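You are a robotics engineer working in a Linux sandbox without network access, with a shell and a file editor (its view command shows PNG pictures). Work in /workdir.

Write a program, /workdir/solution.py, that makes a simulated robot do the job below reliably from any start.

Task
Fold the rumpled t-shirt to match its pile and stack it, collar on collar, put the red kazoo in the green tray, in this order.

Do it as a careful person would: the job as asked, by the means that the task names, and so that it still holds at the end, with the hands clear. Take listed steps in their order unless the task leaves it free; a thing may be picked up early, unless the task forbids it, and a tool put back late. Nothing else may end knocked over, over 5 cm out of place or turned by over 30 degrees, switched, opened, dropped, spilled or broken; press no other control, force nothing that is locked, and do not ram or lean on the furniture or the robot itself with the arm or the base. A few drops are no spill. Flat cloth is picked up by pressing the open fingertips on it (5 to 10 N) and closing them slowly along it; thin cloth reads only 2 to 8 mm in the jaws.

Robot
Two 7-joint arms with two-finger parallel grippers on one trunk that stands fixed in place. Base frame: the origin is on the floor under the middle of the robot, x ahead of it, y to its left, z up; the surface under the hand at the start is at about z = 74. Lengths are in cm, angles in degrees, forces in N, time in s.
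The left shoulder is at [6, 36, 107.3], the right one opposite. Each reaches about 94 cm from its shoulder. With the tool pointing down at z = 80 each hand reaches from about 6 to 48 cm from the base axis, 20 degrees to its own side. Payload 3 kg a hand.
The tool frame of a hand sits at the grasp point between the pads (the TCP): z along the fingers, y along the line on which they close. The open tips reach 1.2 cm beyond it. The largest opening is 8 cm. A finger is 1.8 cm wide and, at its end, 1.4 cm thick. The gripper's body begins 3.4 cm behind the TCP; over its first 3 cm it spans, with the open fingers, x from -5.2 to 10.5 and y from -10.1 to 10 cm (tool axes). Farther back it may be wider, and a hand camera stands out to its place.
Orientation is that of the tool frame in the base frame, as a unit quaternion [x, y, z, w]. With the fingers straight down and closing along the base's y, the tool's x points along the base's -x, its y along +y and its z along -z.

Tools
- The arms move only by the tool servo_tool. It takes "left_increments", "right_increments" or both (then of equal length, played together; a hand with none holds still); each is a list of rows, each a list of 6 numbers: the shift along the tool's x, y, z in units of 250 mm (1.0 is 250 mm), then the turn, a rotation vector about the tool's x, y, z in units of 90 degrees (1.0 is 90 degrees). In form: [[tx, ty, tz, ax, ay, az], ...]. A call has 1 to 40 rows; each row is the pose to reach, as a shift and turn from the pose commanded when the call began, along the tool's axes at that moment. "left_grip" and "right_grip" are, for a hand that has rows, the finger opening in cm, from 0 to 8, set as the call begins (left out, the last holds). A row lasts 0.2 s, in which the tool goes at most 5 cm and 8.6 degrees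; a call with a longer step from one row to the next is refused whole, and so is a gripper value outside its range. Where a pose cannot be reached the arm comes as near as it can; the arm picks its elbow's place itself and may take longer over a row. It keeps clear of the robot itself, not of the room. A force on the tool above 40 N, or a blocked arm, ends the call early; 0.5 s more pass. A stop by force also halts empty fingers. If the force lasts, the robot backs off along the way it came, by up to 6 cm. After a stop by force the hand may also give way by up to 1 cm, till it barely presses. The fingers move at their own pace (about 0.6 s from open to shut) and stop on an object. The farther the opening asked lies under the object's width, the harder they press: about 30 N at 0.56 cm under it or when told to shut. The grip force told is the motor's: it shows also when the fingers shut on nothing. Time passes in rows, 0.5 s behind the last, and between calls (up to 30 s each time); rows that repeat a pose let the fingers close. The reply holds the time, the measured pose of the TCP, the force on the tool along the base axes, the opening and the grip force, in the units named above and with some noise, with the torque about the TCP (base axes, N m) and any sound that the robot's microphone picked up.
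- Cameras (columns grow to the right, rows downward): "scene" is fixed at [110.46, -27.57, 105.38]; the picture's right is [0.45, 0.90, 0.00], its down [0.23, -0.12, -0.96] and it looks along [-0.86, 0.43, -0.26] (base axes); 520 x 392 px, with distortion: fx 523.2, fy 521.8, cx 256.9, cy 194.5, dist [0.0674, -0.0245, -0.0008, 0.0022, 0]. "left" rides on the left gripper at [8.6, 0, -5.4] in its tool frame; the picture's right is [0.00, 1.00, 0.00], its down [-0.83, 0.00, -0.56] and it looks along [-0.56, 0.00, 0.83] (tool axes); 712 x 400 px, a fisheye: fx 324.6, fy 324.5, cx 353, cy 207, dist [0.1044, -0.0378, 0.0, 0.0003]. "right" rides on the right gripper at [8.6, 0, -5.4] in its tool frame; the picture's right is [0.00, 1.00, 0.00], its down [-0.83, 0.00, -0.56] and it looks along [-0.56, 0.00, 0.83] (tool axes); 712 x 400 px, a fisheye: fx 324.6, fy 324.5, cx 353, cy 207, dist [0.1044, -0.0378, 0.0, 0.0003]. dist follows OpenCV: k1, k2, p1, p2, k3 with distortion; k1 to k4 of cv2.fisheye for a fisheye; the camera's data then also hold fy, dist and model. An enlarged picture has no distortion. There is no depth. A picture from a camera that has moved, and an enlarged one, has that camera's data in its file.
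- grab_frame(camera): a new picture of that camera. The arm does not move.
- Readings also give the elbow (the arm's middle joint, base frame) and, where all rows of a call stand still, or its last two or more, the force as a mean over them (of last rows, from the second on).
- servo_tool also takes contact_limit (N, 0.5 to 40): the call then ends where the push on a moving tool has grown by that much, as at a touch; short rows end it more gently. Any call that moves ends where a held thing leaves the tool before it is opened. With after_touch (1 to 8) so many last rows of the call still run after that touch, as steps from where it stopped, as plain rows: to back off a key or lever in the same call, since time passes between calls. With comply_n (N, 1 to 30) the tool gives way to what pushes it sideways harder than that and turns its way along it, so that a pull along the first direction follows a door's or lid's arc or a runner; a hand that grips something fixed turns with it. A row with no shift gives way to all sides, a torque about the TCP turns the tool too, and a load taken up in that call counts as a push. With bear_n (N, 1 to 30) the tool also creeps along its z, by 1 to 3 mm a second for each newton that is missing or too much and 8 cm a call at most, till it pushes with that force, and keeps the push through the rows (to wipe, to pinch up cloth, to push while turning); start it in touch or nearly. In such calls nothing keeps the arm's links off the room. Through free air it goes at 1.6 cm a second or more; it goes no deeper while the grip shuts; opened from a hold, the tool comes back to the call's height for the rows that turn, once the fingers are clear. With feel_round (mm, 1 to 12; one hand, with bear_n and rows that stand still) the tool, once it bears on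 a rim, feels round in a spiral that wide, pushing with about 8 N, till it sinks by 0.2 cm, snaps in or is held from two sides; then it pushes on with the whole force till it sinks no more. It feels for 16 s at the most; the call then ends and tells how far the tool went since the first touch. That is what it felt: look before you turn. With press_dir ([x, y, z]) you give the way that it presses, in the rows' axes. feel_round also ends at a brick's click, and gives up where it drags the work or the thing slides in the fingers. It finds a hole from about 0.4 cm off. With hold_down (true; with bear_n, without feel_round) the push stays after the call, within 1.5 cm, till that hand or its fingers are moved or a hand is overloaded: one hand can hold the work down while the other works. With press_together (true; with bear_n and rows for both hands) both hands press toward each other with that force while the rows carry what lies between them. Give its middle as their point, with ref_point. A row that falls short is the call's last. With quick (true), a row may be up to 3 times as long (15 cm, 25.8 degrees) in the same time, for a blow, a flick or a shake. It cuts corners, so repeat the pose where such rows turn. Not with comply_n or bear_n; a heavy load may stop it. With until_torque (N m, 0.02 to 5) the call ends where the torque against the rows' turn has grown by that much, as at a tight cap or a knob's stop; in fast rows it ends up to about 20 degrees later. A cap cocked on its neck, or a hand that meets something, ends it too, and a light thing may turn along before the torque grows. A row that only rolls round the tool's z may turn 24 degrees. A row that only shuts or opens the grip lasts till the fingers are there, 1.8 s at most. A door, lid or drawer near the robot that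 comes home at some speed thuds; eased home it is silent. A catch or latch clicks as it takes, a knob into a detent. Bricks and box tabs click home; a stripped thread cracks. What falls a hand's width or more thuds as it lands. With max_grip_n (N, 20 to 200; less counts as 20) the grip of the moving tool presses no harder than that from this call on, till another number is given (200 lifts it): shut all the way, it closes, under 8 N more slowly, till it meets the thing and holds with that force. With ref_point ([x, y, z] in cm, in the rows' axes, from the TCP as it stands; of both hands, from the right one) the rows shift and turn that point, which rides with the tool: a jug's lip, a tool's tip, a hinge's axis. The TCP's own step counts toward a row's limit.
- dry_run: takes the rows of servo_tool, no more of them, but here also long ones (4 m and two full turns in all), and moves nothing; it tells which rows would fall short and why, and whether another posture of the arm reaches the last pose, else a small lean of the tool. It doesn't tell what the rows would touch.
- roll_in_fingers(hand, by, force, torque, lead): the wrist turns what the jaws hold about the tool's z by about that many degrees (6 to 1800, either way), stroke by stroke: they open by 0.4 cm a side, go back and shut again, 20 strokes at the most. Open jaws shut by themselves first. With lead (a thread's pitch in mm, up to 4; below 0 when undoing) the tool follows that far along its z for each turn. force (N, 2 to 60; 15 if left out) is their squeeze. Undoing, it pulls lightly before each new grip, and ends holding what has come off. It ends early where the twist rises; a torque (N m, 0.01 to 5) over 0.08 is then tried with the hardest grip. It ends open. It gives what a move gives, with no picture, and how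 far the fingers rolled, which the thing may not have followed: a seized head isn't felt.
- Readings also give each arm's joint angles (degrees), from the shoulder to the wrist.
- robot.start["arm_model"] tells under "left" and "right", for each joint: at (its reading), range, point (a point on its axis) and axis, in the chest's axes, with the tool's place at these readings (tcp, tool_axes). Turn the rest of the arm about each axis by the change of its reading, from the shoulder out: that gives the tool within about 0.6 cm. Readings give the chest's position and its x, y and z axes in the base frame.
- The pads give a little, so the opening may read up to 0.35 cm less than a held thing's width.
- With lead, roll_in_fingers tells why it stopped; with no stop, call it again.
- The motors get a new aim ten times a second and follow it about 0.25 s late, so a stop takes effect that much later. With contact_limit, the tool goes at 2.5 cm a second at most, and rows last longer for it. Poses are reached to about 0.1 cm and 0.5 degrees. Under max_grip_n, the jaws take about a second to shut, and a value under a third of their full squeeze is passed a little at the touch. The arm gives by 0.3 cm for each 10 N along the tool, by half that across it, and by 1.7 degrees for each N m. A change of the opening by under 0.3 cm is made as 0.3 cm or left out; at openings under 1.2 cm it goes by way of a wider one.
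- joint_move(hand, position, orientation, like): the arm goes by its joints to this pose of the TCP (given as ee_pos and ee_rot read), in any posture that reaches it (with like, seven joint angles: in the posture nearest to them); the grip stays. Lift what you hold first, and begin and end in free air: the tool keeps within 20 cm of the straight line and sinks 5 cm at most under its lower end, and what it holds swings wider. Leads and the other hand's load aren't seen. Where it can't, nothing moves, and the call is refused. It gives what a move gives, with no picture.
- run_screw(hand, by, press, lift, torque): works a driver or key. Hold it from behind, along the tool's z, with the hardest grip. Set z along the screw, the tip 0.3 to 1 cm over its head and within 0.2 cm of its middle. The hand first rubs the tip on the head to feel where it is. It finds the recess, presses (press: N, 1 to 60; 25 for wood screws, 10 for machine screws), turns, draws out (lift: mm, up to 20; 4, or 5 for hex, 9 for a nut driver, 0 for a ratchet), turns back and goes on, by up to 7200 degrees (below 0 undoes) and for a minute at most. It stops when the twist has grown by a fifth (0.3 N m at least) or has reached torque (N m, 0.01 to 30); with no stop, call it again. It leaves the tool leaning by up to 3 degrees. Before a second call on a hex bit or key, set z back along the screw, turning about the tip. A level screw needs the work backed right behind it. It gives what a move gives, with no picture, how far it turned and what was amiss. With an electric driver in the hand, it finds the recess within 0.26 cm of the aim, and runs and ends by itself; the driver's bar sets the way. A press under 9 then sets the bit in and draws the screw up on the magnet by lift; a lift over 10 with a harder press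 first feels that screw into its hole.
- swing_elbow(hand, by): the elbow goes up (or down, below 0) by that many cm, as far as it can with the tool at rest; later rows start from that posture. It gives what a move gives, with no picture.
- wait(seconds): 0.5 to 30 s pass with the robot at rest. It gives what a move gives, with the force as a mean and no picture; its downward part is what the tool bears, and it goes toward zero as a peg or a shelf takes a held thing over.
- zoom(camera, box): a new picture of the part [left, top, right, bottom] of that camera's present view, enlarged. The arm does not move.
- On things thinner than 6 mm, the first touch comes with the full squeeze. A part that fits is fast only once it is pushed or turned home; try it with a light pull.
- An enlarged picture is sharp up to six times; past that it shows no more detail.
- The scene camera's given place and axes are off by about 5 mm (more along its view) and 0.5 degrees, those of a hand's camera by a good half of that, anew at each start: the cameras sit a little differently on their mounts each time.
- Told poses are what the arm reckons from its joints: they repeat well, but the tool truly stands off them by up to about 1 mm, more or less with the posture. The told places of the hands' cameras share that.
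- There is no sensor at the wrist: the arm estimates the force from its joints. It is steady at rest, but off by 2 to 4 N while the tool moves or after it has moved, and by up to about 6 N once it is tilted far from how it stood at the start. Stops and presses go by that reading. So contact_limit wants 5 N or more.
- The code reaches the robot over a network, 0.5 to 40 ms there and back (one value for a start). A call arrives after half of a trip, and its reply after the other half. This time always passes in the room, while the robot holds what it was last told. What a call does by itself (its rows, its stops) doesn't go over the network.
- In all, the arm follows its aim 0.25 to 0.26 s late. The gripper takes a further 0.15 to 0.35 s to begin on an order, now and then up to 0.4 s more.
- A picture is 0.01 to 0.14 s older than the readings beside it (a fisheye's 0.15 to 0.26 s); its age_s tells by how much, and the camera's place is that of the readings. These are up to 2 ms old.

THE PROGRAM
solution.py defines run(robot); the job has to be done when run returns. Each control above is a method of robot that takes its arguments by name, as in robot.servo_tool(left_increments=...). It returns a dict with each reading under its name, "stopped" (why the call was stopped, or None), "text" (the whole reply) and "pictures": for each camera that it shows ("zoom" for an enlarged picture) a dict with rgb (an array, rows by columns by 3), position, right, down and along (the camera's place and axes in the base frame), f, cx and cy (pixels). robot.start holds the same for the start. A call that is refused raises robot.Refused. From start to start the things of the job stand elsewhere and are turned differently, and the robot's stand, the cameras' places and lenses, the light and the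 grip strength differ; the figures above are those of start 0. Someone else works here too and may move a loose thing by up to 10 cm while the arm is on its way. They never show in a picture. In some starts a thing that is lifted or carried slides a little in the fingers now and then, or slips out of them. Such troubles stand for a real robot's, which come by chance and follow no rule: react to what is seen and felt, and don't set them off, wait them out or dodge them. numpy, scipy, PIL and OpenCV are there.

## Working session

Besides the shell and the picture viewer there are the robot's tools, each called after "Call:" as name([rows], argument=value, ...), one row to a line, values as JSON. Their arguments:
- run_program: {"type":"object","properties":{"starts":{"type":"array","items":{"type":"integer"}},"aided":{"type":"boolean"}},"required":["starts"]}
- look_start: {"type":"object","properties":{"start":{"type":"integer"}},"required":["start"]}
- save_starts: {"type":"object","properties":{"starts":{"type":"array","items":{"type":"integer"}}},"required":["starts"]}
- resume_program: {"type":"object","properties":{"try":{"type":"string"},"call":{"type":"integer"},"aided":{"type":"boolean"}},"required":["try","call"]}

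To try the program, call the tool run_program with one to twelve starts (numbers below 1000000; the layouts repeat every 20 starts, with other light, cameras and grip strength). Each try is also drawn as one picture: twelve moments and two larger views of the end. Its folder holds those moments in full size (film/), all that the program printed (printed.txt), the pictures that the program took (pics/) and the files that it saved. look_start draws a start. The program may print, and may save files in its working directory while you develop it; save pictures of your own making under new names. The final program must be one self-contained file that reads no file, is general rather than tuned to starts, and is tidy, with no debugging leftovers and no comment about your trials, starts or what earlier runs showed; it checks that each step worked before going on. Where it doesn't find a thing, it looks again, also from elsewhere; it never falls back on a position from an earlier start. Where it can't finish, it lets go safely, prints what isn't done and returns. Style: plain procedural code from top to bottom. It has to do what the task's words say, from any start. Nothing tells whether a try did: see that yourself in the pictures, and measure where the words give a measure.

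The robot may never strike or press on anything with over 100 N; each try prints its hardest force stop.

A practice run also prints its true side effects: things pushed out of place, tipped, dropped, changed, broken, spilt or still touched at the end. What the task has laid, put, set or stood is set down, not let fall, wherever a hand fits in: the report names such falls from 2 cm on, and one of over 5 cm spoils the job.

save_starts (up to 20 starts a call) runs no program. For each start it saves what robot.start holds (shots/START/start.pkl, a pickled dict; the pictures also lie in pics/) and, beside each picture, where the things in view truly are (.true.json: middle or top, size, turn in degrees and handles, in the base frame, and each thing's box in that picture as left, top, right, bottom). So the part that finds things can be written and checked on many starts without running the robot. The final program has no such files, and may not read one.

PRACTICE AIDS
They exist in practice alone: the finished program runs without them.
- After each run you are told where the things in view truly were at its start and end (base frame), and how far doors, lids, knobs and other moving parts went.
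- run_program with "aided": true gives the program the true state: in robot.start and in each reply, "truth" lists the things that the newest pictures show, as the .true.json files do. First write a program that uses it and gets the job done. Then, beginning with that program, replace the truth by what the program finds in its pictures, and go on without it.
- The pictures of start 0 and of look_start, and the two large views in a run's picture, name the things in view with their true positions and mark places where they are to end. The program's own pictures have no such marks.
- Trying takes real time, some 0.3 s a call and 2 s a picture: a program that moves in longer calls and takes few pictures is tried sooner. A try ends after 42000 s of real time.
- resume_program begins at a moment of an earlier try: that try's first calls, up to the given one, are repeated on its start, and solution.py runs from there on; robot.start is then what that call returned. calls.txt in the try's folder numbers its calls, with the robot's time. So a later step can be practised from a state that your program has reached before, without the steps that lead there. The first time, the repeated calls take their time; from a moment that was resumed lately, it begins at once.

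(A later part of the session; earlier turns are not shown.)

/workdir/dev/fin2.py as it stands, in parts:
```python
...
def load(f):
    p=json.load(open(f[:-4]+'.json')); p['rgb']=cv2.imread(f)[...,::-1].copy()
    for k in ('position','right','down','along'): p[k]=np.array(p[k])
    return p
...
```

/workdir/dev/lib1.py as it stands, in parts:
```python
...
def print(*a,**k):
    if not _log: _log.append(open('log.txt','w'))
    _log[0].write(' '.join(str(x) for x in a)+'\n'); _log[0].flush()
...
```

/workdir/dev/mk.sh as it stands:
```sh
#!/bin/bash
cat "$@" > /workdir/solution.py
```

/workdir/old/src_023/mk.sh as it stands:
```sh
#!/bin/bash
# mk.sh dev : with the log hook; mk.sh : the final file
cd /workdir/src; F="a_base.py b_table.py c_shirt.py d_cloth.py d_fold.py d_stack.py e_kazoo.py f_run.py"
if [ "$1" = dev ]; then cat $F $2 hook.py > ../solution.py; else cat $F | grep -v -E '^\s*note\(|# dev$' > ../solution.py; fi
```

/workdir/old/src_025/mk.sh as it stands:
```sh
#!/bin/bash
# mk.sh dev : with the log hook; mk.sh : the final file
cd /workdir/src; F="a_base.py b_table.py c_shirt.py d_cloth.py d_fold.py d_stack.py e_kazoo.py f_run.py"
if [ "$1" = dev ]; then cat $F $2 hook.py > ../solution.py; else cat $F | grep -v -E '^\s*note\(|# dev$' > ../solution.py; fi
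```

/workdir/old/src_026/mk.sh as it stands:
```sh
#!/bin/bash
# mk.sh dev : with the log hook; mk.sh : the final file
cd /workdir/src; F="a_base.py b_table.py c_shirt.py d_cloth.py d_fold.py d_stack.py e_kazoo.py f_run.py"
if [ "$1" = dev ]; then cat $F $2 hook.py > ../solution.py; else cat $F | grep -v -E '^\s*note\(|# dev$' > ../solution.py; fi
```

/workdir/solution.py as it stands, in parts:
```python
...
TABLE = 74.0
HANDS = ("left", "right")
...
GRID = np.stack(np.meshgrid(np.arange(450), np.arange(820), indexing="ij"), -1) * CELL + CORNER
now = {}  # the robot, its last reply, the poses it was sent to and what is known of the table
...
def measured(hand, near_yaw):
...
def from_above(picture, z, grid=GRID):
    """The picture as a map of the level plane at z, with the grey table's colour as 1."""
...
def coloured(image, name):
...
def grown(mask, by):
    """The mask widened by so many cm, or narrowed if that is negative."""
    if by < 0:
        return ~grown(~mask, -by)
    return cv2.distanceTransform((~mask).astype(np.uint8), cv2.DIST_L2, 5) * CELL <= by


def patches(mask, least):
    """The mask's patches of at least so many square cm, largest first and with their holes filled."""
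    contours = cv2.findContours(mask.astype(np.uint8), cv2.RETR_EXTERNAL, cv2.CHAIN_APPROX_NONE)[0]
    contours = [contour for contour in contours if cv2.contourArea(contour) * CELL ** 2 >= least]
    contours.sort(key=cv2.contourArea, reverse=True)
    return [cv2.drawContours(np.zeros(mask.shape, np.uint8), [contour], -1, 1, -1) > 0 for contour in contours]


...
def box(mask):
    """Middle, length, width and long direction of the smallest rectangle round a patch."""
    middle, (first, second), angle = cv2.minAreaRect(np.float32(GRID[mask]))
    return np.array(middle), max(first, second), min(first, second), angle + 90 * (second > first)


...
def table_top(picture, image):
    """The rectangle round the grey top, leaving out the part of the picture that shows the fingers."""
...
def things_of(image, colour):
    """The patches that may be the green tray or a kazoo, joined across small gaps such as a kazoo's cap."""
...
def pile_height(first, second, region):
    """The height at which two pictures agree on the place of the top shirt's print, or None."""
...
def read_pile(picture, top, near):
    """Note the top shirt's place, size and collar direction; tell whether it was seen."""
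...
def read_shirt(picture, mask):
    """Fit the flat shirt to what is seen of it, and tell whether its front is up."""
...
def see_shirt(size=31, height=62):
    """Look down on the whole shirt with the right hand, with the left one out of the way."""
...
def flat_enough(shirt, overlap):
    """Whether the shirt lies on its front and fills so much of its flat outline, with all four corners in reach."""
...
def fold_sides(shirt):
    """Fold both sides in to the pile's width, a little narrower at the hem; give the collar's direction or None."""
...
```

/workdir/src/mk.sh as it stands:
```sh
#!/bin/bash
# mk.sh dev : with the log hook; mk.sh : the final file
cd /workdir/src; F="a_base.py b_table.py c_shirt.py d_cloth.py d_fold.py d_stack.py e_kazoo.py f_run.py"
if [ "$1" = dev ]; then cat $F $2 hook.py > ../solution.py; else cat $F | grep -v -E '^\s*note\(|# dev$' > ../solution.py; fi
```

View /workdir/dev/t.png

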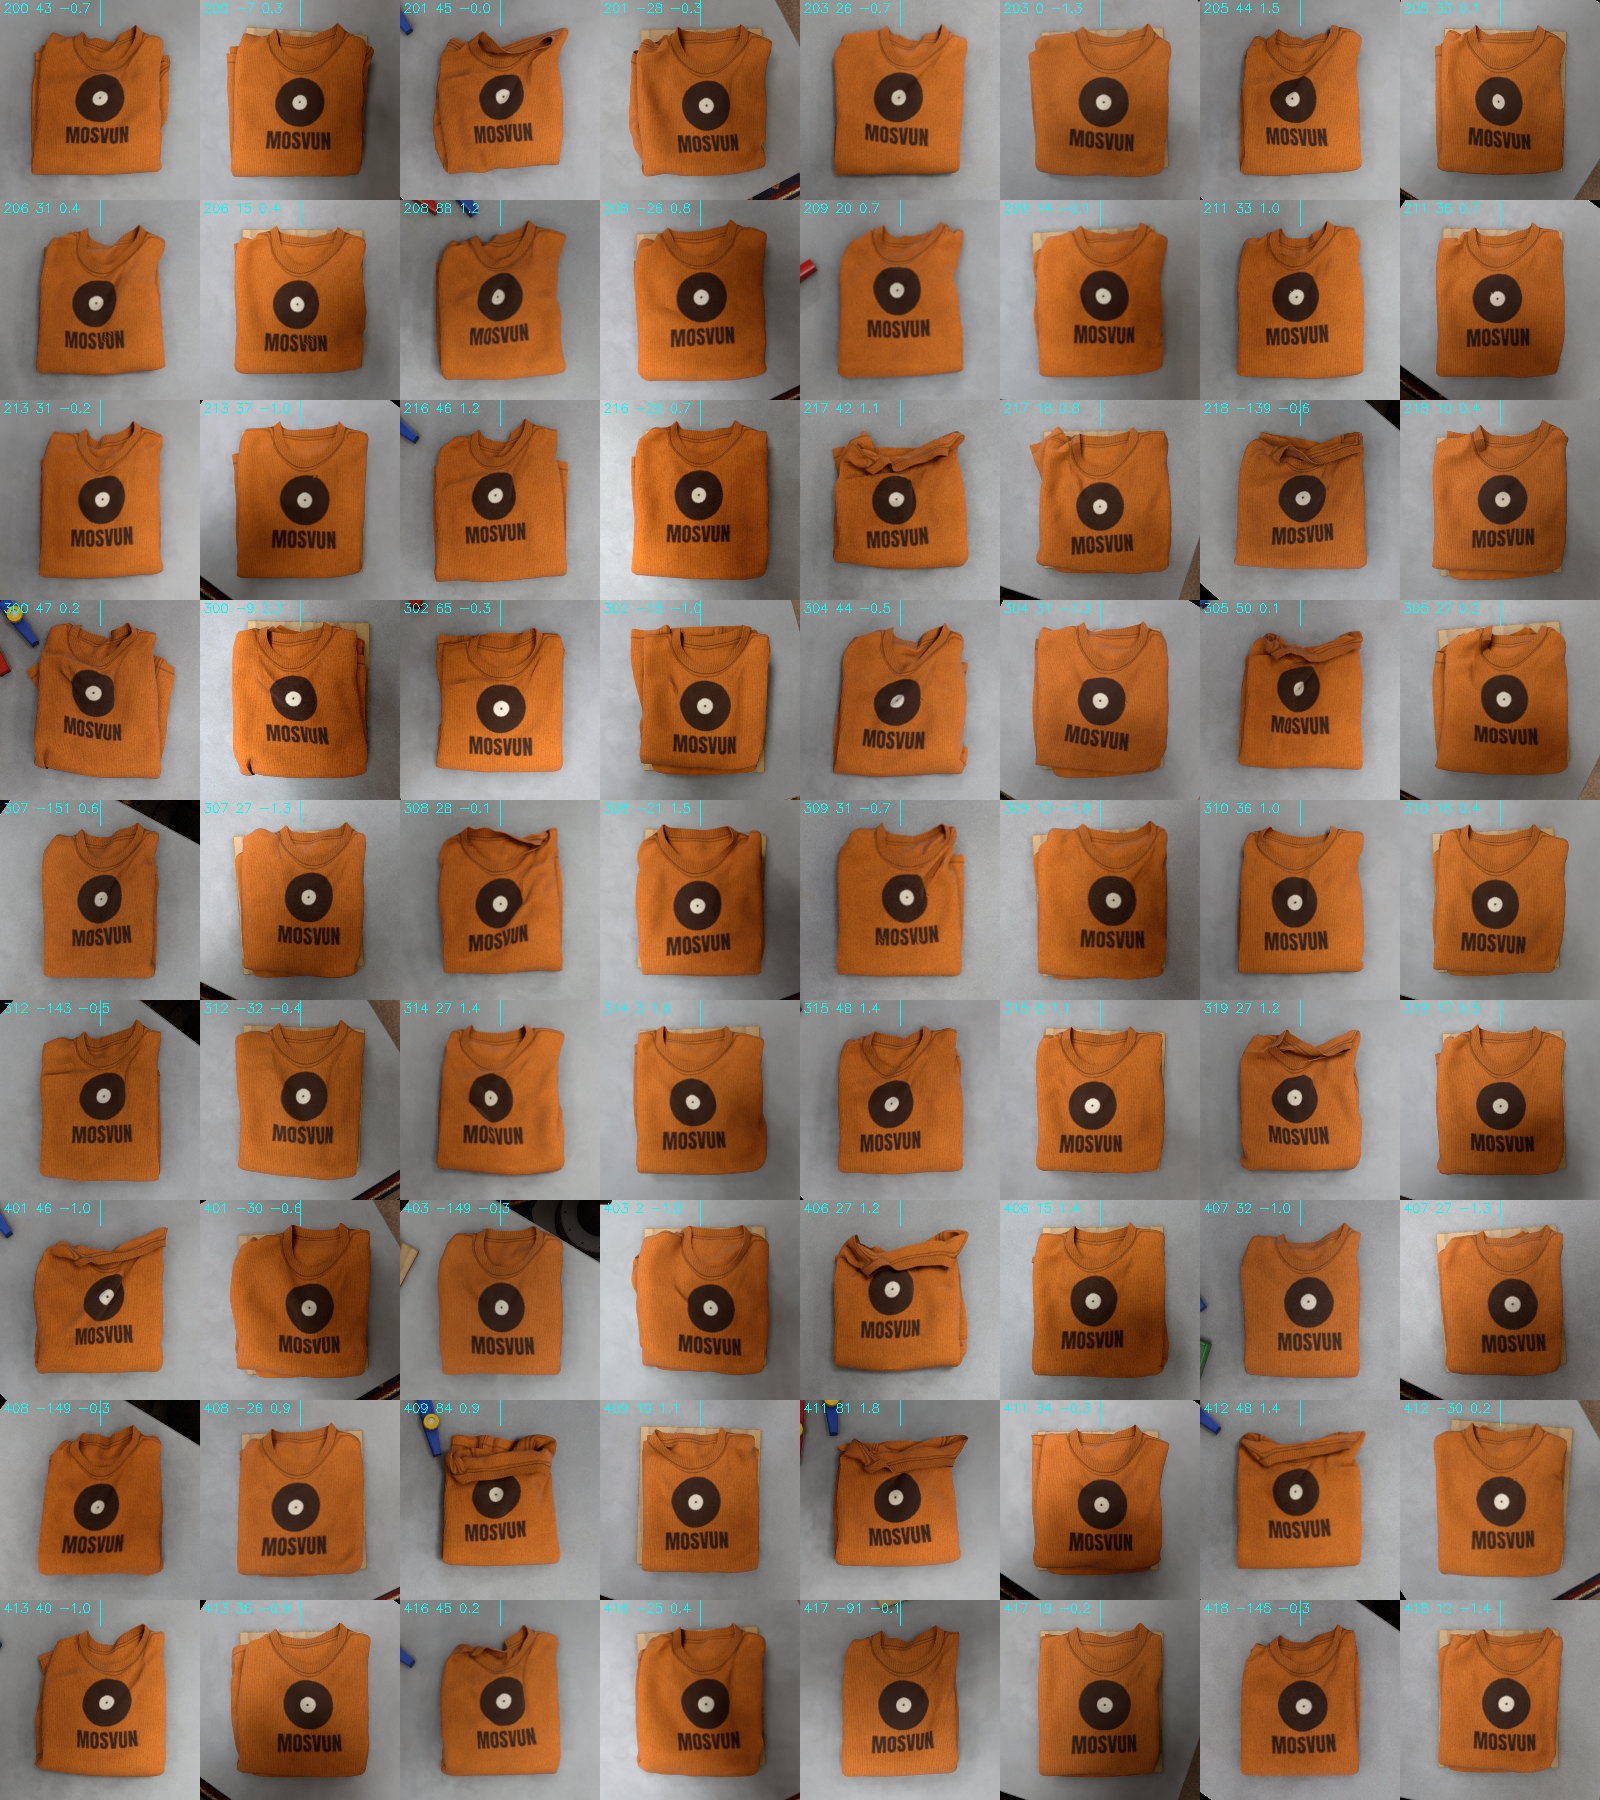

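View /workdir/runs/026_start407/film.png

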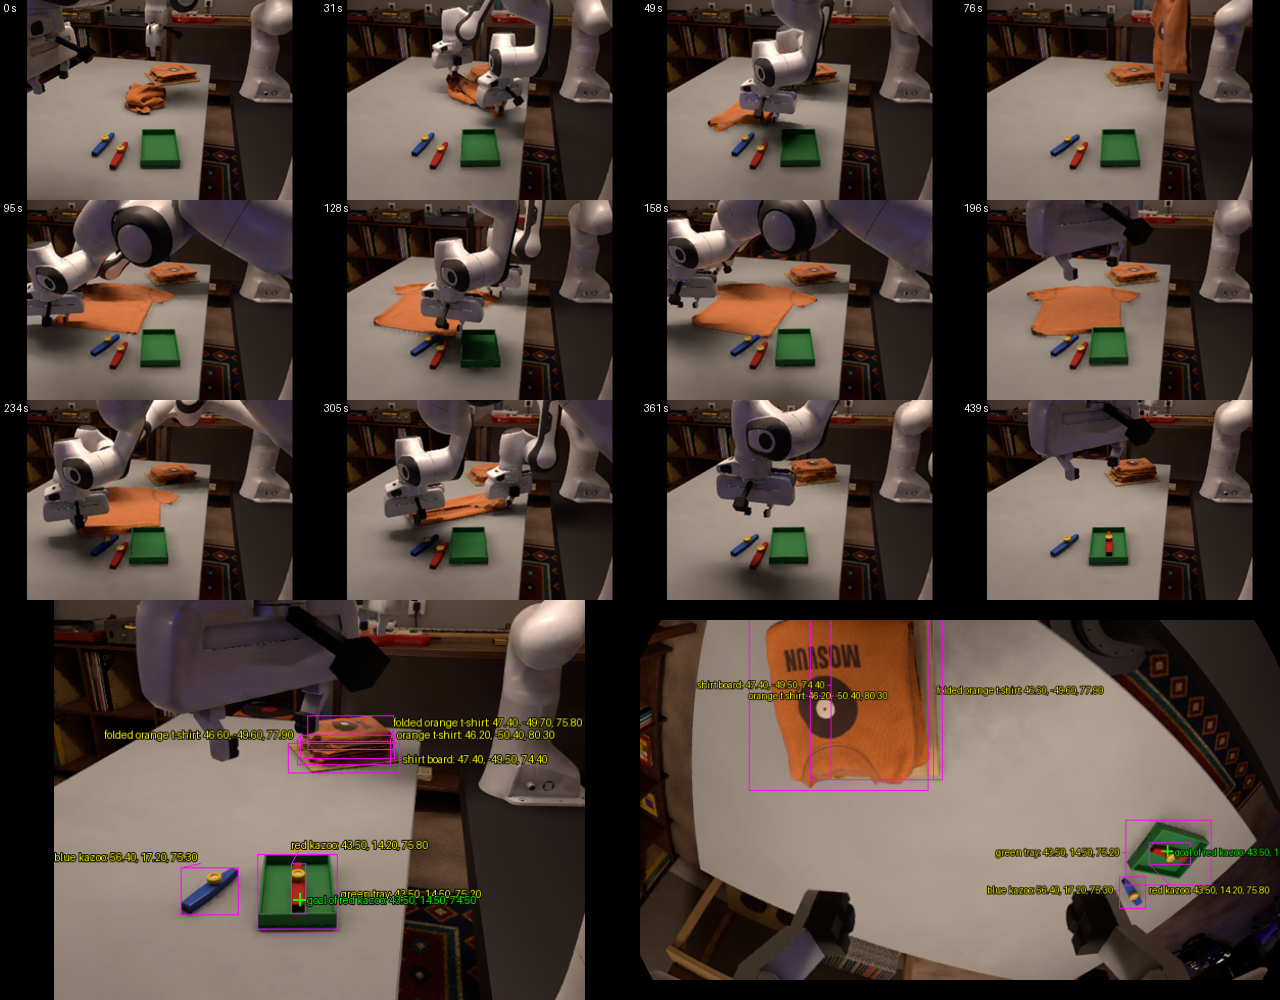

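```bash
cd /workdir && cat dev/seq.py; python dev/seq.py 026 407 12 150 36; cp dev/t.png dev/t407.png;  python dev/seq.py 026 409 12 150 36; cp dev/t.png dev/t409.png
```

```text
"""seq.py run start [cols size half first last]: top views of all the run's own pictures"""
import sys
args=sys.argv[1:]
exec(open('/workdir/dev/fin2.py').read().split("if __name__")[0])
run,s=args[:2]; cols,size,half,first,last=(list(map(int,args[2:]))+[10,160,36,0,9999][len(args)-2:])
ims=[]
for f in sorted(glob.glob(f'/workdir/runs/{run}_start{s}/pics/*.png')):
    n=int(f.split('/')[-1][:3])
    if n<5 or not first<=n<=last: continue
    pic=load(f); a=pic['along']; 
    if 'zoom' in f:
        h,w=pic['rgb'].shape[:2]; a=a+pic['right']*(w/2-pic['cx'])/pic['f']+pic['down']*(h/2-pic['cy'])/pic['f']
    c=(pic['position']+a*(74-pic['position'][2])/a[2])[:2]
    k=size/2/half; g=c+half-np.stack(np.meshgrid(*[np.arange(size)/k]*2,indexing='ij'),-1)
    im=np.clip(from_above(pic,74.5,g)[...,::-1]*150,0,255).astype(np.uint8).copy()
    cv2.putText(im,f.split('/')[-1][:5]+' %d,%d'%tuple(c),(3,12),0,0.42,(255,255,0),1); ims.append(im)
grid(ims,cols)
```

View /workdir/dev/t407.png

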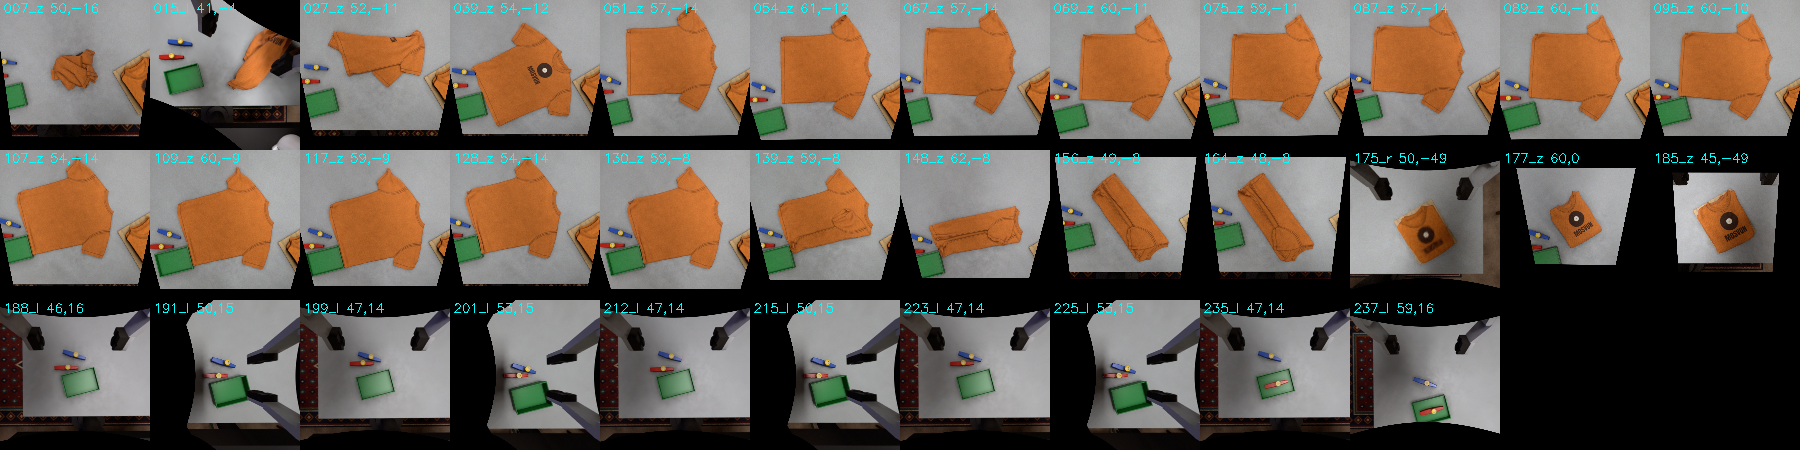

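View /workdir/dev/t409.png

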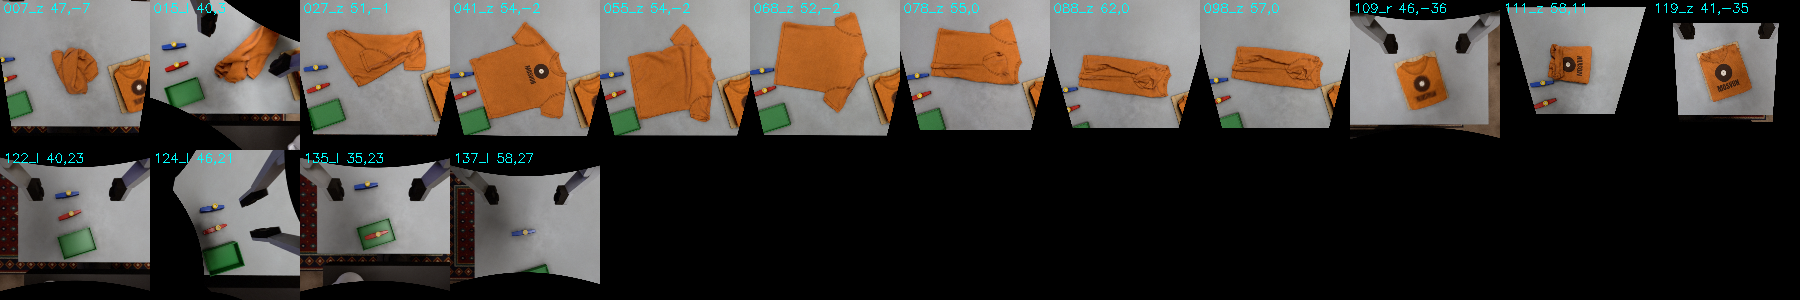

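```bash
cd /workdir && ls runs/026_start407/film runs/026_start407/pics | head -70 | tr '\n' ' '; sed -n 40,125p runs/026_start407/calls.txt | tr '\n' ';'; cat src/hook.py; cat src/mkx.sh; cat src/xr.py
```

```text
runs/026_start407/film: 00_0s.png 01_31s.png 02_49s.png 03_76s.png 04_95s.png 05_128s.png 06_158s.png 07_196s.png 08_234s.png 09_305s.png 10_361s.png 11_439s.png  runs/026_start407/pics: 000_left.json 000_left.png 000_right.json 000_right.png 000_scene.json 000_scene.png 002_right.json 002_right.png 004_right.json 004_right.png 007_zoom.json 007_zoom.png 015_left.json 015_left.png 027_zoom.json 027_zoom.png 039_zoom.json 039_zoom.png 051_zoom.json 051_zoom.png 054_zoom.json 054_zoom.png 067_zoom.json 067_zoom.png 069_zoom.json 069_zoom.png 075_zoom.json 075_zoom.png 087_zoom.json 087_zoom.png 089_zoom.json 089_zoom.png 095_zoom.json 095_zoom.png 107_zoom.json 107_zoom.png 109_zoom.json 109_zoom.png 117_zoom.json 117_zoom.png 128_zoom.json 128_zoom.png 130_zoom.json 130_zoom.png 139_zoom.json 139_zoom.png 148_zoom.json 148_zoom.png 156_zoom.json 156_zoom.png 164_zoom.json 164_zoom.png 175_right.json 175_right.png 177_zoom.json 40 88.7 s servo_tool;41 88.7 s zoom;42 91.0 s dry_run;43 94.8 s servo_tool;44 100.7 s servo_tool;45 105.0 s servo_tool;46 107.6 s servo_tool;47 112.7 s servo_tool;48 119.0 s servo_tool;49 122.0 s servo_tool;50 122.0 s zoom;51 124.2 s servo_tool;52 124.3 s zoom;53 125.0 s dry_run;54 127.7 s servo_tool;55 129.2 s servo_tool;56 131.7 s servo_tool;57 131.8 s zoom;58 134.0 s dry_run;59 137.2 s servo_tool;60 143.3 s servo_tool;61 148.4 s servo_tool;62 150.8 s servo_tool;63 155.8 s servo_tool;64 157.8 s servo_tool;65 161.1 s servo_tool;66 161.2 s zoom;67 162.7 s servo_tool;68 162.7 s zoom;69 164.7 s dry_run;70 167.3 s servo_tool;71 168.8 s servo_tool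;72 171.3 s servo_tool;73 171.3 s zoom;74 173.2 s dry_run;75 176.8 s servo_tool;76 179.9 s servo_tool;77 184.2 s servo_tool;78 186.5 s servo_tool;79 191.4 s servo_tool;80 193.5 s servo_tool;81 196.4 s servo_tool;82 196.5 s zoom;83 197.9 s servo_tool;84 197.9 s zoom;85 198.5 s dry_run;86 201.8 s servo_tool;87 202.5 s servo_tool;88 209.7 s servo_tool;89 211.8 s servo_tool;90 214.5 s servo_tool;91 214.6 s zoom;92 216.5 s dry_run;93 220.1 s servo_tool;94 222.0 s servo_tool;95 226.7 s servo_tool;96 229.0 s servo_tool;97 233.9 s servo_tool;98 236.0 s servo_tool;99 239.5 s servo_tool;100 239.5 s zoom;101 241.0 s servo_tool;102 241.0 s zoom;103 241.8 s dry_run;104 245.0 s servo_tool;105 245.8 s servo_tool;106 252.2 s servo_tool;107 255.5 s servo_tool;108 257.4 s servo_tool;109 259.8 s servo_tool;110 259.8 s zoom;111 260.1 s dry_run;112 263.1 s servo_tool;113 263.8 s servo_tool;114 269.7 s servo_tool;115 273.2 s servo_tool;116 275.1 s servo_tool;117 277.3 s servo_tool;118 277.3 s zoom;119 278.1 s dry_run;120 281.1 s servo_tool;121 287.0 s servo_tool;122 290.4 s servo_tool;123 292.1 s servo_tool;124 295.0 s servo_tool;125 295.0 s zoom;

# ======== development harness ========
import os, pickle, time, traceback
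cv2.setNumThreads(1)
_log = []; LIMIT = 420
def print(*a, **k):
    if not _log: _log.append(open('log.txt', 'w'))
    _log[0].write(' '.join(str(x) for x in a) + '\n'); _log[0].flush()
note = print
class Spy:
    def __init__(s, robot):
        s.r = robot; s.start = robot.start; s.Refused = robot.Refused; s.n = 0; s.t = 0; s.T = robot.start.get('truth'); s.cpu = time.process_time()
    def __getattr__(s, name):
        def call(**k):
            import sys
            f = sys._getframe(1); names = []
            while f and f.f_code.co_name != 'run': names.append(f.f_code.co_name); f = f.f_back
            t = time.time(); cpu = time.process_time() - s.cpu
            if s.t > LIMIT and name in ('zoom', 'grab_frame') and 'spread' in names: raise Failed('dev time limit')
            try: r = getattr(s.r, name)(**k)
            except s.Refused as e: print('  REFUSED', name, e); raise
            s.n += 1; s.cpu = time.process_time()
            s.t = r.get('time_s', s.t)
            who = '<'.join(n for n in names[:4] if n not in ('move', 'snap', 'travel', 'reachable'))
            if name == 'dry_run':
                if 'short' in r['text']: print(f'[{s.n}] DRY {who}', r['text'][:260].replace('\n', ' '))
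                return r
            if r.get('pictures') and name in ('grab_frame', 'zoom'):
                s.T = r.get('truth'); pic = next(iter(r['pictures'].values()))
                pickle.dump((pic, s.T, {h: now[h] for h in HANDS}), open(f'p{s.n:03d}_{names[1] if len(names)>1 else ""}.pkl', 'wb'))
                T = [x for x in s.T or [] if x['name'] == 'orange t-shirt']
                print(f'[{s.n}] PIC {who} cpu {cpu:.1f}', {k: v for k, v in T[0].items() if k not in ('name',)} if T else '', 'PILE', [(t['centre'], t['yaw']) for t in s.T or [] if t['name'].startswith('folded') and t['centre'][2] > 76.5])
                if 'kazoo' in who: print('  true', [(t['name'][:5], t['centre'], t['yaw'], t['tilt']) for t in s.T or [] if ('kazoo' in t['name'] or 'tray' in t['name']) and 'centre' in t])
            else:
                out = []
                for h in HANDS:
                    if h + '_increments' in k:
                        rows = k[h + '_increments']; e = np.array(r[h + '_ee_pos']) - (now[h][:3] + frame(now[h]).apply(np.array(rows[-1][:3]) * 25))
                        out.append(f"{h[0]}{np.round(r[h+'_ee_pos'],1).tolist()} e{np.round(e,1).tolist()} F{r[h+'_ft_force']} g{r[h+'_finger_gap']}/{r[h+'_finger_force']} J{np.round(r[h+'_joint angles']).astype(int).tolist()} E{np.round(r.get(h+'_elbow',0)).astype(int).tolist()}".replace(', ', ','))
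                if name == 'joint_move': h = k['hand']; out = []; print('  JOINT', h, np.round(k['position'], 1), r[h + '_ee_pos'], np.round(r[h + '_joint angles']), r.get(h + '_elbow'))
                extra = [l for l in r['text'].split('\n') if l and 'joints allow' not in l and not l.startswith(('left_', 'right_', 'time_s', 'chest'))]
                print(f"[{s.n}] t{r['time_s']} n{len(rows) if out else 0} real{time.time()-t:.0f} cpu{cpu:.1f} {who}", ' '.join(out), extra or '', 'STOP' if r['stopped'] else '')
            return r
        return call
_run = run
def run(robot):
    now['id'] = int(os.getcwd().split('start')[-1].split('_')[0])
    try: _run(Spy(robot))
    except Exception: print(traceback.format_exc())
#!/bin/bash
cd /workdir/src; cat a_base.py b_table.py c_shirt.py d_cloth.py d_fold.py e_kazoo.py $@ hook.py > ../solution.py

def run(robot):
    now.update(robot=robot, reply=robot.start)
    now.update({hand: measured(hand, -30 * (hand == "left")) for hand in HANDS})
    dev_state("008_start10")
    now["shirt"] = np.array([51.0, -10])
    toward = fold_shoulders(-78)
    corner_ramp(toward, [(-16, -2.3), (-4, 7), (8, 11), (15, 11), (21, 8), (27, 3.2)])
    see_pile()
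```

```bash
cd /workdir && cat src/t_blue.py; echo ------; cat src/xh.py | head -50; echo -----; grep -n "def dev_state" -A25 -r src dev/*.py | head -50; ls dev
```

```text
def fold_and_stack():
    rng = np.random.default_rng(now["id"])
    home = now["blue kazoos"][0]
    now["blue kazoos"] = [(home[0] + [rng.uniform(1, 4), rng.uniform(-4, 3)], home[1], home[2], home[3] + rng.choice([-1, 1]) * rng.uniform(25, 60)), home]
    print("HOMES", now["blue kazoos"])
------
CASES = [([70.0, 9.0, 75.0, -88.0, 1.0, -22.0], [78.0, -3.0, 75.0, 92.0, -0.0, 8.0], 26.9), ([53.0, -23.0, 75.0, -41.0, 14.0, -12.0], [68.0, -26.0, 75.0, 139.0, -14.0, 12.0], -98.2), ([45.0, 9.0, 75.0, -20.0, 8.0, -3.0], [60.0, 8.0, 75.0, 160.0, -21.0, 7.0], 89.2), ([65.0, 9.0, 75.0, -77.0, 4.0, -18.0], [74.0, -1.0, 75.0, 103.0, -4.0, 18.0], 41.9), ([34.0, -13.0, 75.0, -83.0, 2.0, -18.0], [43.0, -26.0, 75.0, 97.0, -2.0, 18.0], -142.5), ([68.0, 14.0, 75.0, -90.0, 0.0, -18.0], [75.0, 1.0, 75.0, 90.0, -0.0, 18.0], 26.8), ([50.0, -27.0, 75.0, -63.0, 8.0, -16.0], [64.0, -28.0, 75.0, 117.0, -8.0, 16.0], -88.7), ([45.0, -25.0, 75.0, -43.0, 13.0, -12.0], [60.0, -29.0, 75.0, 137.0, -13.0, 12.0], -99.3), ([45.0, -14.0, 75.0, -77.0, 4.0, -18.0], [59.0, -19.0, 75.0, 103.0, -4.0, 18.0], -106.5), ([31.0, -4.0, 75.0, -90.0, 0.0, -18.0], [37.0, -16.0, 75.0, 90.0, -0.0, 18.0], -150.0), ([45.0, 13.0, 75.0, -44.0, 6.0, -6.0], [59.0, 10.0, 75.0, 136.0, -16.0, 15.0], 80.7), ([49.0, -30.0, 75.0, -39.0, 14.0, -11.0], [64.0, -32.0, 75.0, 141.0, -14.0, 11.0], -98.6), ([38.0, -15.0, 75.0, -83.0, 2.0, -18.0], [46.0, -26.0, 75.0, 97.0, -2.0, 18.0], -143.8), ([41.0, -38.0, 75.0, -45.0, 13.0, -13.0], [54.0, -45.0, 75.0, 135.0, -13.0, 13.0], -120.4), ([64.0, -5.0, 75.0, -58.0, 4.0, -7.0], [76.0, -11.0, 75.0, 122.0, -12.0, 19.0], 57.0),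 ([33.0, -5.0, 75.0, -90.0, 0.0, -18.0], [39.0, -18.0, 75.0, 90.0, -0.0, 18.0], -151.4), ([33.0, -5.0, 75.0, -90.0, -0.0, -18.0], [39.0, -20.0, 75.0, 90.0, 0.0, 18.0], -150.0), ([33.0, -13.0, 75.0, -79.0, 3.0, -18.0], [43.0, -24.0, 75.0, 101.0, -3.0, 18.0], -146.0), ([36.0, -5.0, 75.0, -90.0, 0.0, -18.0], [42.0, -19.0, 75.0, 90.0, -0.0, 18.0], -153.2), ([55.0, -27.0, 75.0, -25.0, 16.0, -8.0], [70.0, -30.0, 75.0, 155.0, -16.0, 8.0], -96.2), ([29.0, 1.0, 75.0, -90.0, 0.0, -18.0], [33.0, -13.0, 75.0, 90.0, -0.0, 18.0], -151.2), ([29.0, 1.0, 75.0, -90.0, 0.0, -18.0], [34.0, -14.0, 75.0, 90.0, -0.0, 18.0], -154.0), ([30.0, 2.0, 75.0, -90.0, 0.0, -18.0], [35.0, -13.0, 75.0, 90.0, -0.0, 18.0], -154.1), ([36.0, -12.0, 75.0, -90.0, 0.0, -18.0], [44.0, -24.0, 75.0, 90.0, -0.0, 18.0], -154.3), ([34.0, -14.0, 75.0, -71.0, 6.0, -17.0], [43.0, -27.0, 75.0, 109.0, -6.0, 17.0], -144.3), ([35.0, -17.0, 75.0, -86.0, 1.0, -18.0], [44.0, -30.0, 75.0, 94.0, -1.0, 18.0], -143.4), ([32.0, -3.0, 75.0, -90.0, -0.0, -18.0], [38.0, -16.0, 75.0, 90.0, 0.0, 18.0], -153.2), ([29.0, -18.0, 75.0, -80.0, 3.0, -18.0], [38.0, -29.0, 75.0, 100.0, -3.0, 18.0], -137.8), ([37.0, -12.0, 75.0, -90.0, 0.0, -18.0], [44.0, -25.0, 75.0, 90.0, -0.0, 18.0], -153.0)]

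def run(robot):
    now.update(robot=robot, reply=robot.start)
    now.update({hand: measured(hand, 0) for hand in HANDS})
    V = (now['id'] // 20) % 3
    cases = [c for c in CASES if c[1][0] < 47]
    if (now['id'] // 60) % 2: cases = cases[::-1]
    for left, right, angle in cases:
        up = unit(angle)
        poses = {'left': np.array(left), 'right': np.array(right)}
        for p in poses.values(): p[2] = TABLE + 4.6
        mid = (poses['left'][:2] + poses['right'][:2]) / 2 - 19 * up
        travel({"left": rest_pose("left"), "right": view_pose("right", mid, 58, lean=22)})
        J = lambda: ' '.join(str(np.round(now['reply'][h + '_joint angles'][:4]).astype(int).tolist()).replace(' ', '') for h in HANDS)
        j0 = J()
        if V == 0:
            move({h: [p] for h, p in apart(poses).items()}, 9, grip=5); j1 = J()
            ok = move({h: [p + [0, 0, 9.8, 0, 0, 0], p] for h, p in poses.items()}, [9, 4.8])
        else:
            way = {h: [pose_at(h, [62, 30 * SIDE[h]], TABLE + 24, p[3], p[4:])] * (V == 2) + [pose_at(h, [max(p[0], 52), p[1] + 13 * SIDE[h]], TABLE + 17, p[3], p[4:])] for h, p in poses.items()}
            move(way, 9, grip=5); j1 = J()
            ok = move({h: [p + [0, 0, 3.8, 0, 0, 0], p] for h, p in poses.items()}, [9, 4.8])
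        j2 = J()
        ok2 = move(arches(poses, {h: p[:2] - 36 * up for h, p in poses.items()}, TABLE + 8), 3)
        print('CASE', V, left[:2], j0, '|', j1, '|', j2, '|', J(), ok, ok2)
        move({hand: [raised(hand, 8), pose] for hand, pose in apart({hand: now[hand] for hand in HANDS}).items()}, 9)
-----
src/x0.py:3:def dev_state(folder):
src/x0.py-4-    import glob, pickle
src/x0.py-5-    p0, p1 = (pickle.load(open(glob.glob(f'/workdir/runs/{folder}/p00{k}*')[0], 'rb'))[0] for k in (2, 4))
src/x0.py-6-    image = from_above(p0, TABLE); now['table'] = table_top(p0, image)
src/x0.py-7-    shirts = sorted(patches(coloured(image, "orange") & now["table"], 150), key=squareness)
src/x0.py-8-    now["things"] = grown(np.any(sum([things_of(image, colour) for colour in ("green", "red", "blue")], []), 0), 0.3)
src/x0.py-9-    read_pile(p1, pile_height(p0, p1, grown(shirts[-1], 3)), GRID[shirts[-1]].mean(0))
src/x0.py-10-    now["robot"].start = pickle.load(open(f'/workdir/shots/{int(folder.split("start")[1]) % 20}/start.pkl', 'rb'))
src/x0.py-11-
src/x0.py-12-
src/x0.py-13-def close_pair(places, z=TABLE + 1.3):
src/x0.py-14-    """Poses for two pinches a hand's width apart, with the cameras facing away from each other."""
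src/x0.py-15-    line = heading(places["left"] - places["right"])
src/x0.py-16-    line = 90 + wrap(line - 90)
src/x0.py-17-    for lean in (8, 16):
src/x0.py-18-        yield {"left": np.array([*places["left"], z + 0.004 * lean, line - 180, *(-lean * unit(line))]),
src/x0.py-19-               "right": np.array([*places["right"], z + 0.004 * lean, line, *(lean * unit(line))])}
src/x0.py-20-
src/x0.py-21-
src/x0.py-22-def arch(poses, goals, low):
src/x0.py-23-    paths = {}
src/x0.py-24-    for hand, pose in poses.items():
src/x0.py-25-        shift = goals[hand] - pose[:2]
src/x0.py-26-        peak = 0.4 * length(shift)
src/x0.py-27-        paths[hand] = [pose_at(hand, pose[:2] + part * shift, max(pose[2] + rise * peak, low + lift), pose[3], pose[4:])
src/x0.py-28-                       for part, rise, lift in ((0.2, 0.55, 0.5), (0.5, 1, 1.2), (0.8, 0.55, 0.8), (1, 0, 0))]
--
src/x1.py:3:def dev_state(folder):
src/x1.py-4-    import glob, pickle
src/x1.py-5-    p0, p1 = (pickle.load(open(glob.glob(f'/workdir/runs/{folder}/p00{k}*')[0], 'rb'))[0] for k in (2, 4))
src/x1.py-6-    image = from_above(p0, TABLE); now['table'] = table_top(p0, image)
src/x1.py-7-    shirts = sorted(patches(coloured(image, "orange") & now["table"], 150), key=squareness)
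src/x1.py-8-    now["things"] = grown(np.any(sum([things_of(image, colour) for colour in ("green", "red", "blue")], []), 0), 0.3)
src/x1.py-9-    read_pile(p1, pile_height(p0, p1, grown(shirts[-1], 3)), GRID[shirts[-1]].mean(0))
src/x1.py-10-    now["robot"].start = pickle.load(open(f'/workdir/shots/{int(folder.split("start")[1]) % 20}/start.pkl', 'rb'))
src/x1.py-11-
src/x1.py-12-
src/x1.py-13-def close_pairs(spots, z=TABLE + 1.3):
src/x1.py-14-    """Poses for two pinches a hand's width apart, with the cameras facing away from each other."""
src/x1.py-15-    middle = np.mean(spots, 0)
src/x1.py-16-    ahead = heading(middle - [6, 0])
src/x1.py-17-    line = heading(spots[0] - spots[1])
src/x1.py-18-    easy = 90 - 1.5 * ahead
src/x1.py-19-    orders = sorted([(90 + wrap(line - 90), spots), (90 + wrap(line + 90), spots[::-1])], key=lambda o: abs(o[0] - easy))
src/x1.py-20-    for skew, lean in ((0.3, 20), (0.5, 20), (0.3, 30), (0, 10)):
src/x1.py-21-        for line, order in orders:
src/x1.py-22-            if abs(line - 90) < 110:
src/x1.py-23-                yaw = line + skew * (90 - line)
src/x1.py-24-                yield {hand: np.array([*place, z + 0.004 * lean, yaw - 180 * (hand == "left"), *(-SIDE[hand] * lean * unit(yaw))])
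src/x1.py-25-                       for hand, place in zip(HANDS, order)}
blue.py
cal.py
col.py
dr.py
dr2.py
e1.py
e2.py
e3.py
e4.py
e5.py
ed.py
fin.py
fin2.py
fin3.py
hf.py
jumps.py
kl.sh
kz.py
last.sh
lay.py
lg.sh
lib0.py
lib1.py
lt.py
m_left.png
m_right.png
m_scene.png
mg.py
mk.sh
mock.py
mock0.py
mont.py
onpile.py
passes.py
pk.py
pk2.py
plan.py
seq.py
sh.py
shear.py
sheet.py
sheet2.py
st.py
sw.py
t.png
t1.png
t2.png
t407.png
t409.png
t_fin.png
t_st.png
ta.png
tb.png
tc.png
td.png
te.png
tf.png
tips.pkl
tips.py
v1.py
v2.py
v3.py
v4.py
v5.py
why.py
```

View /workdir/runs/026_start407/film/05_128s.png

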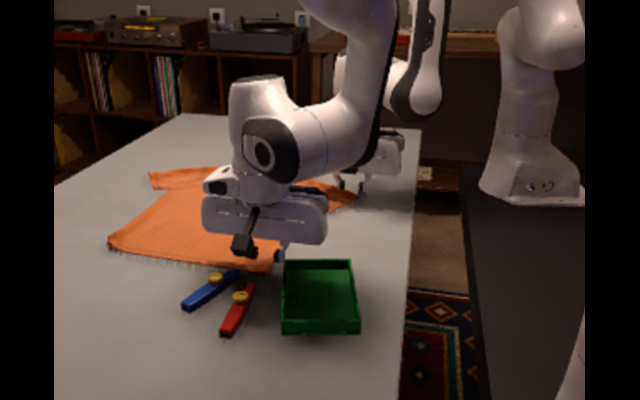

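```bash
cd /workdir && grep -n -E "zoom|grab" runs/026_start407/calls.txt | cut -d: -f2 | tr '\n' ';'; echo; ls runs/026_start407/pics/*.png | xargs -n1 basename | tr '\n' ' '; echo; sed -n 1,45p runs/026_start407/calls.txt | tr '\n' ';'; python - <<'EOF'
import json,glob
for f in sorted(glob.glob('/workdir/runs/026_start407/pics/*.json'))[3:8]:
    print(f[-16:], {k:v for k,v in json.load(open(f)).items() if k in('time_s','age_s','position')})
EOF
```

```text
2 2.1 s grab_frame;4 4.7 s grab_frame;6 7.2 s zoom;12 21.6 s grab_frame;21 44.4 s zoom;30 64.6 s zoom;39 87.2 s zoom;41 88.7 s zoom;50 122.0 s zoom;52 124.3 s zoom;57 131.8 s zoom;66 161.2 s zoom;68 162.7 s zoom;73 171.3 s zoom;82 196.5 s zoom;84 197.9 s zoom;91 214.6 s zoom;100 239.5 s zoom;102 241.0 s zoom;110 259.8 s zoom;118 277.3 s zoom;125 295.0 s zoom;132 310.9 s zoom;142 333.0 s grab_frame;144 336.2 s zoom;151 354.6 s zoom;154 358.3 s grab_frame;156 361.2 s grab_frame;164 376.8 s grab_frame;166 379.8 s grab_frame;176 399.5 s grab_frame;178 402.2 s grab_frame;186 417.2 s grab_frame;188 419.9 s grab_frame;197 435.4 s grab_frame;199 437.1 s grab_frame;
000_left.png 000_right.png 000_scene.png 002_right.png 004_right.png 007_zoom.png 015_left.png 027_zoom.png 039_zoom.png 051_zoom.png 054_zoom.png 067_zoom.png 069_zoom.png 075_zoom.png 087_zoom.png 089_zoom.png 095_zoom.png 107_zoom.png 109_zoom.png 117_zoom.png 128_zoom.png 130_zoom.png 139_zoom.png 148_zoom.png 156_zoom.png 164_zoom.png 175_right.png 177_zoom.png 185_zoom.png 188_left.png 191_left.png 199_left.png 201_left.png 212_left.png 215_left.png 223_left.png 225_left.png 235_left.png 237_left.png 
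1 2.1 s servo_tool;2 2.1 s grab_frame;3 4.7 s servo_tool;4 4.7 s grab_frame;5 7.2 s servo_tool;6 7.2 s zoom;7 7.8 s dry_run;8 10.8 s servo_tool;9 13.7 s servo_tool;10 19.7 s servo_tool;11 21.6 s servo_tool;12 21.6 s grab_frame;13 21.8 s dry_run;14 24.1 s servo_tool;15 30.5 s servo_tool;16 34.0 s servo_tool;17 36.3 s servo_tool;18 39.8 s servo_tool;19 42.0 s servo_tool;20 44.3 s servo_tool;21 44.4 s zoom;22 45.8 s dry_run;23 48.8 s servo_tool;24 50.3 s servo_tool;25 54.0 s servo_tool;26 55.9 s servo_tool;27 59.9 s servo_tool;28 61.8 s servo_tool;29 64.6 s servo_tool;30 64.6 s zoom;31 67.2 s dry_run;32 70.5 s servo_tool;33 72.0 s servo_tool;34 75.5 s servo_tool;35 78.2 s servo_tool;36 82.7 s servo_tool;37 84.6 s servo_tool;38 87.2 s servo_tool;39 87.2 s zoom;40 88.7 s servo_tool;41 88.7 s zoom;42 91.0 s dry_run;43 94.8 s servo_tool;44 100.7 s servo_tool;45 105.0 s servo_tool;s/002_right.json {'position': [46.83, -15.07, 136.09], 'age_s': 0.173}
s/004_right.json {'position': [45.93, -52.04, 112.08], 'age_s': 0.194}
cs/007_zoom.json {'position': [50.31, -16.58, 136.08], 'age_s': 0.185}
cs/015_left.json {'position': [34.91, -0.54, 112.02], 'age_s': 0.22}
cs/027_zoom.json {'position': [47.35, -10.93, 135.5], 'age_s': 0.183}
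```

```bash
cd /workdir && cat > src/t_res.py <<'EOF'


def dev_load(f):
    import json
    p = json.load(open(f[:-4] + '.json')); p['rgb'] = cv2.imread(f)[..., ::-1].copy()
    for k in ('position', 'right', 'down', 'along'): p[k] = np.array(p[k])
    return p


def dev_state(folder):
    import pickle
    d = f'/workdir/runs/{folder}/pics/'
    p0, p1 = dev_load(d + '002_right.png'), dev_load(d + '004_right.png')
    image = from_above(p0, TABLE); now['table'] = table_top(p0, image)
    shirts = sorted(patches(coloured(image, "orange") & now["table"], 150), key=squareness)
    now["things"] = grown(np.any(sum([things_of(image, colour) for colour in ("green", "red", "blue")], []), 0), 0.3)
    now["blue kazoos"] = [box(patch) for patch in things_of(from_above(p0, TABLE + 1.2), "blue")[:1]]
    read_pile(p1, pile_height(p0, p1, grown(shirts[-1], 3)), GRID[shirts[-1]].mean(0))
    start = pickle.load(open(f'/workdir/shots/{int(folder.split("start")[1]) % 20}/start.pkl', 'rb'))
    start['pictures'] = {h: dev_load(d + f'000_{h}.png') for h in HANDS}
    now["robot"].start = start


def run(robot):
    now.update(robot=robot, reply=robot.start)
    now.update({hand: measured(hand, -30 * (hand == "left")) for hand in HANDS})
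    dev_state(f"026_start{now['id']}")
    now["shirt"] = np.array([58.0, -12])
    shirt = read_shirt(*see_shirt())
    print('flat', flat_enough(shirt, 0.93), shirt['overlap'])
    print('RESULT', fold_sides(shirt))
    see_shirt()
EOF
src/mk.sh dev t_res.py && python -m py_compile solution.py
```

```text
(no output)
```

Call:
resume_program(try="026_start407", call=49, aided=false)

```text
start 407: the program ran to its end; ended at 158 s after 19 calls; force stops 0; side effects: none; picture: runs/027_start407/film.png
truly, at the start (base frame, cm): orange t-shirt middle [53.3, -16.7, 76.8], its own corners (two of the hem, then the upper outer ends) [[48.4, -12.3, 74.2], [47.2, -21.4, 74.2], [48.7, -25.1, 74.1], [53.0, -7.4, 74.1]], the middle of its top edge [61.3, -23.0, 74.2], 20% lying open; red kazoo middle [50.5, 21.0, 75.3], turned -90.0 degrees; green tray top [40.0, 15.1, 74.5], turned -76.0 degrees; blue kazoo middle [57.1, 16.9, 75.3], turned -97.0 degrees; folded orange t-shirt middle [46.6, -49.6, 77.9], turned -58.0 degrees; folded orange t-shirt middle [47.4, -49.7, 75.8], turned -61.0 degrees; shirt board middle [47.4, -49.5, 74.4], turned -59.0 degrees; green tray middle [40.0, 15.1, 75.2], turned -76.0 degrees
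truly, at the end (base frame, cm): orange t-shirt middle [63.0, -12.8, 74.7], its own corners (two of the hem, then the upper outer ends) [[61.9, 10.0, 75.1], [64.8, 8.0, 75.6], [56.7, -23.0, 76.5], [66.3, -24.0, 75.6]], the middle of its top edge [63.2, -32.2, 74.3], 47% lying open; red kazoo middle [50.5, 21.0, 75.3], turned -90.0 degrees; green tray top [40.4, 14.9, 74.5], turned -76.0 degrees; green tray middle [40.4, 14.9, 75.2], turned -76.0 degrees; blue kazoo middle [56.3, 17.2, 75.3], turned -111.0 degrees
```

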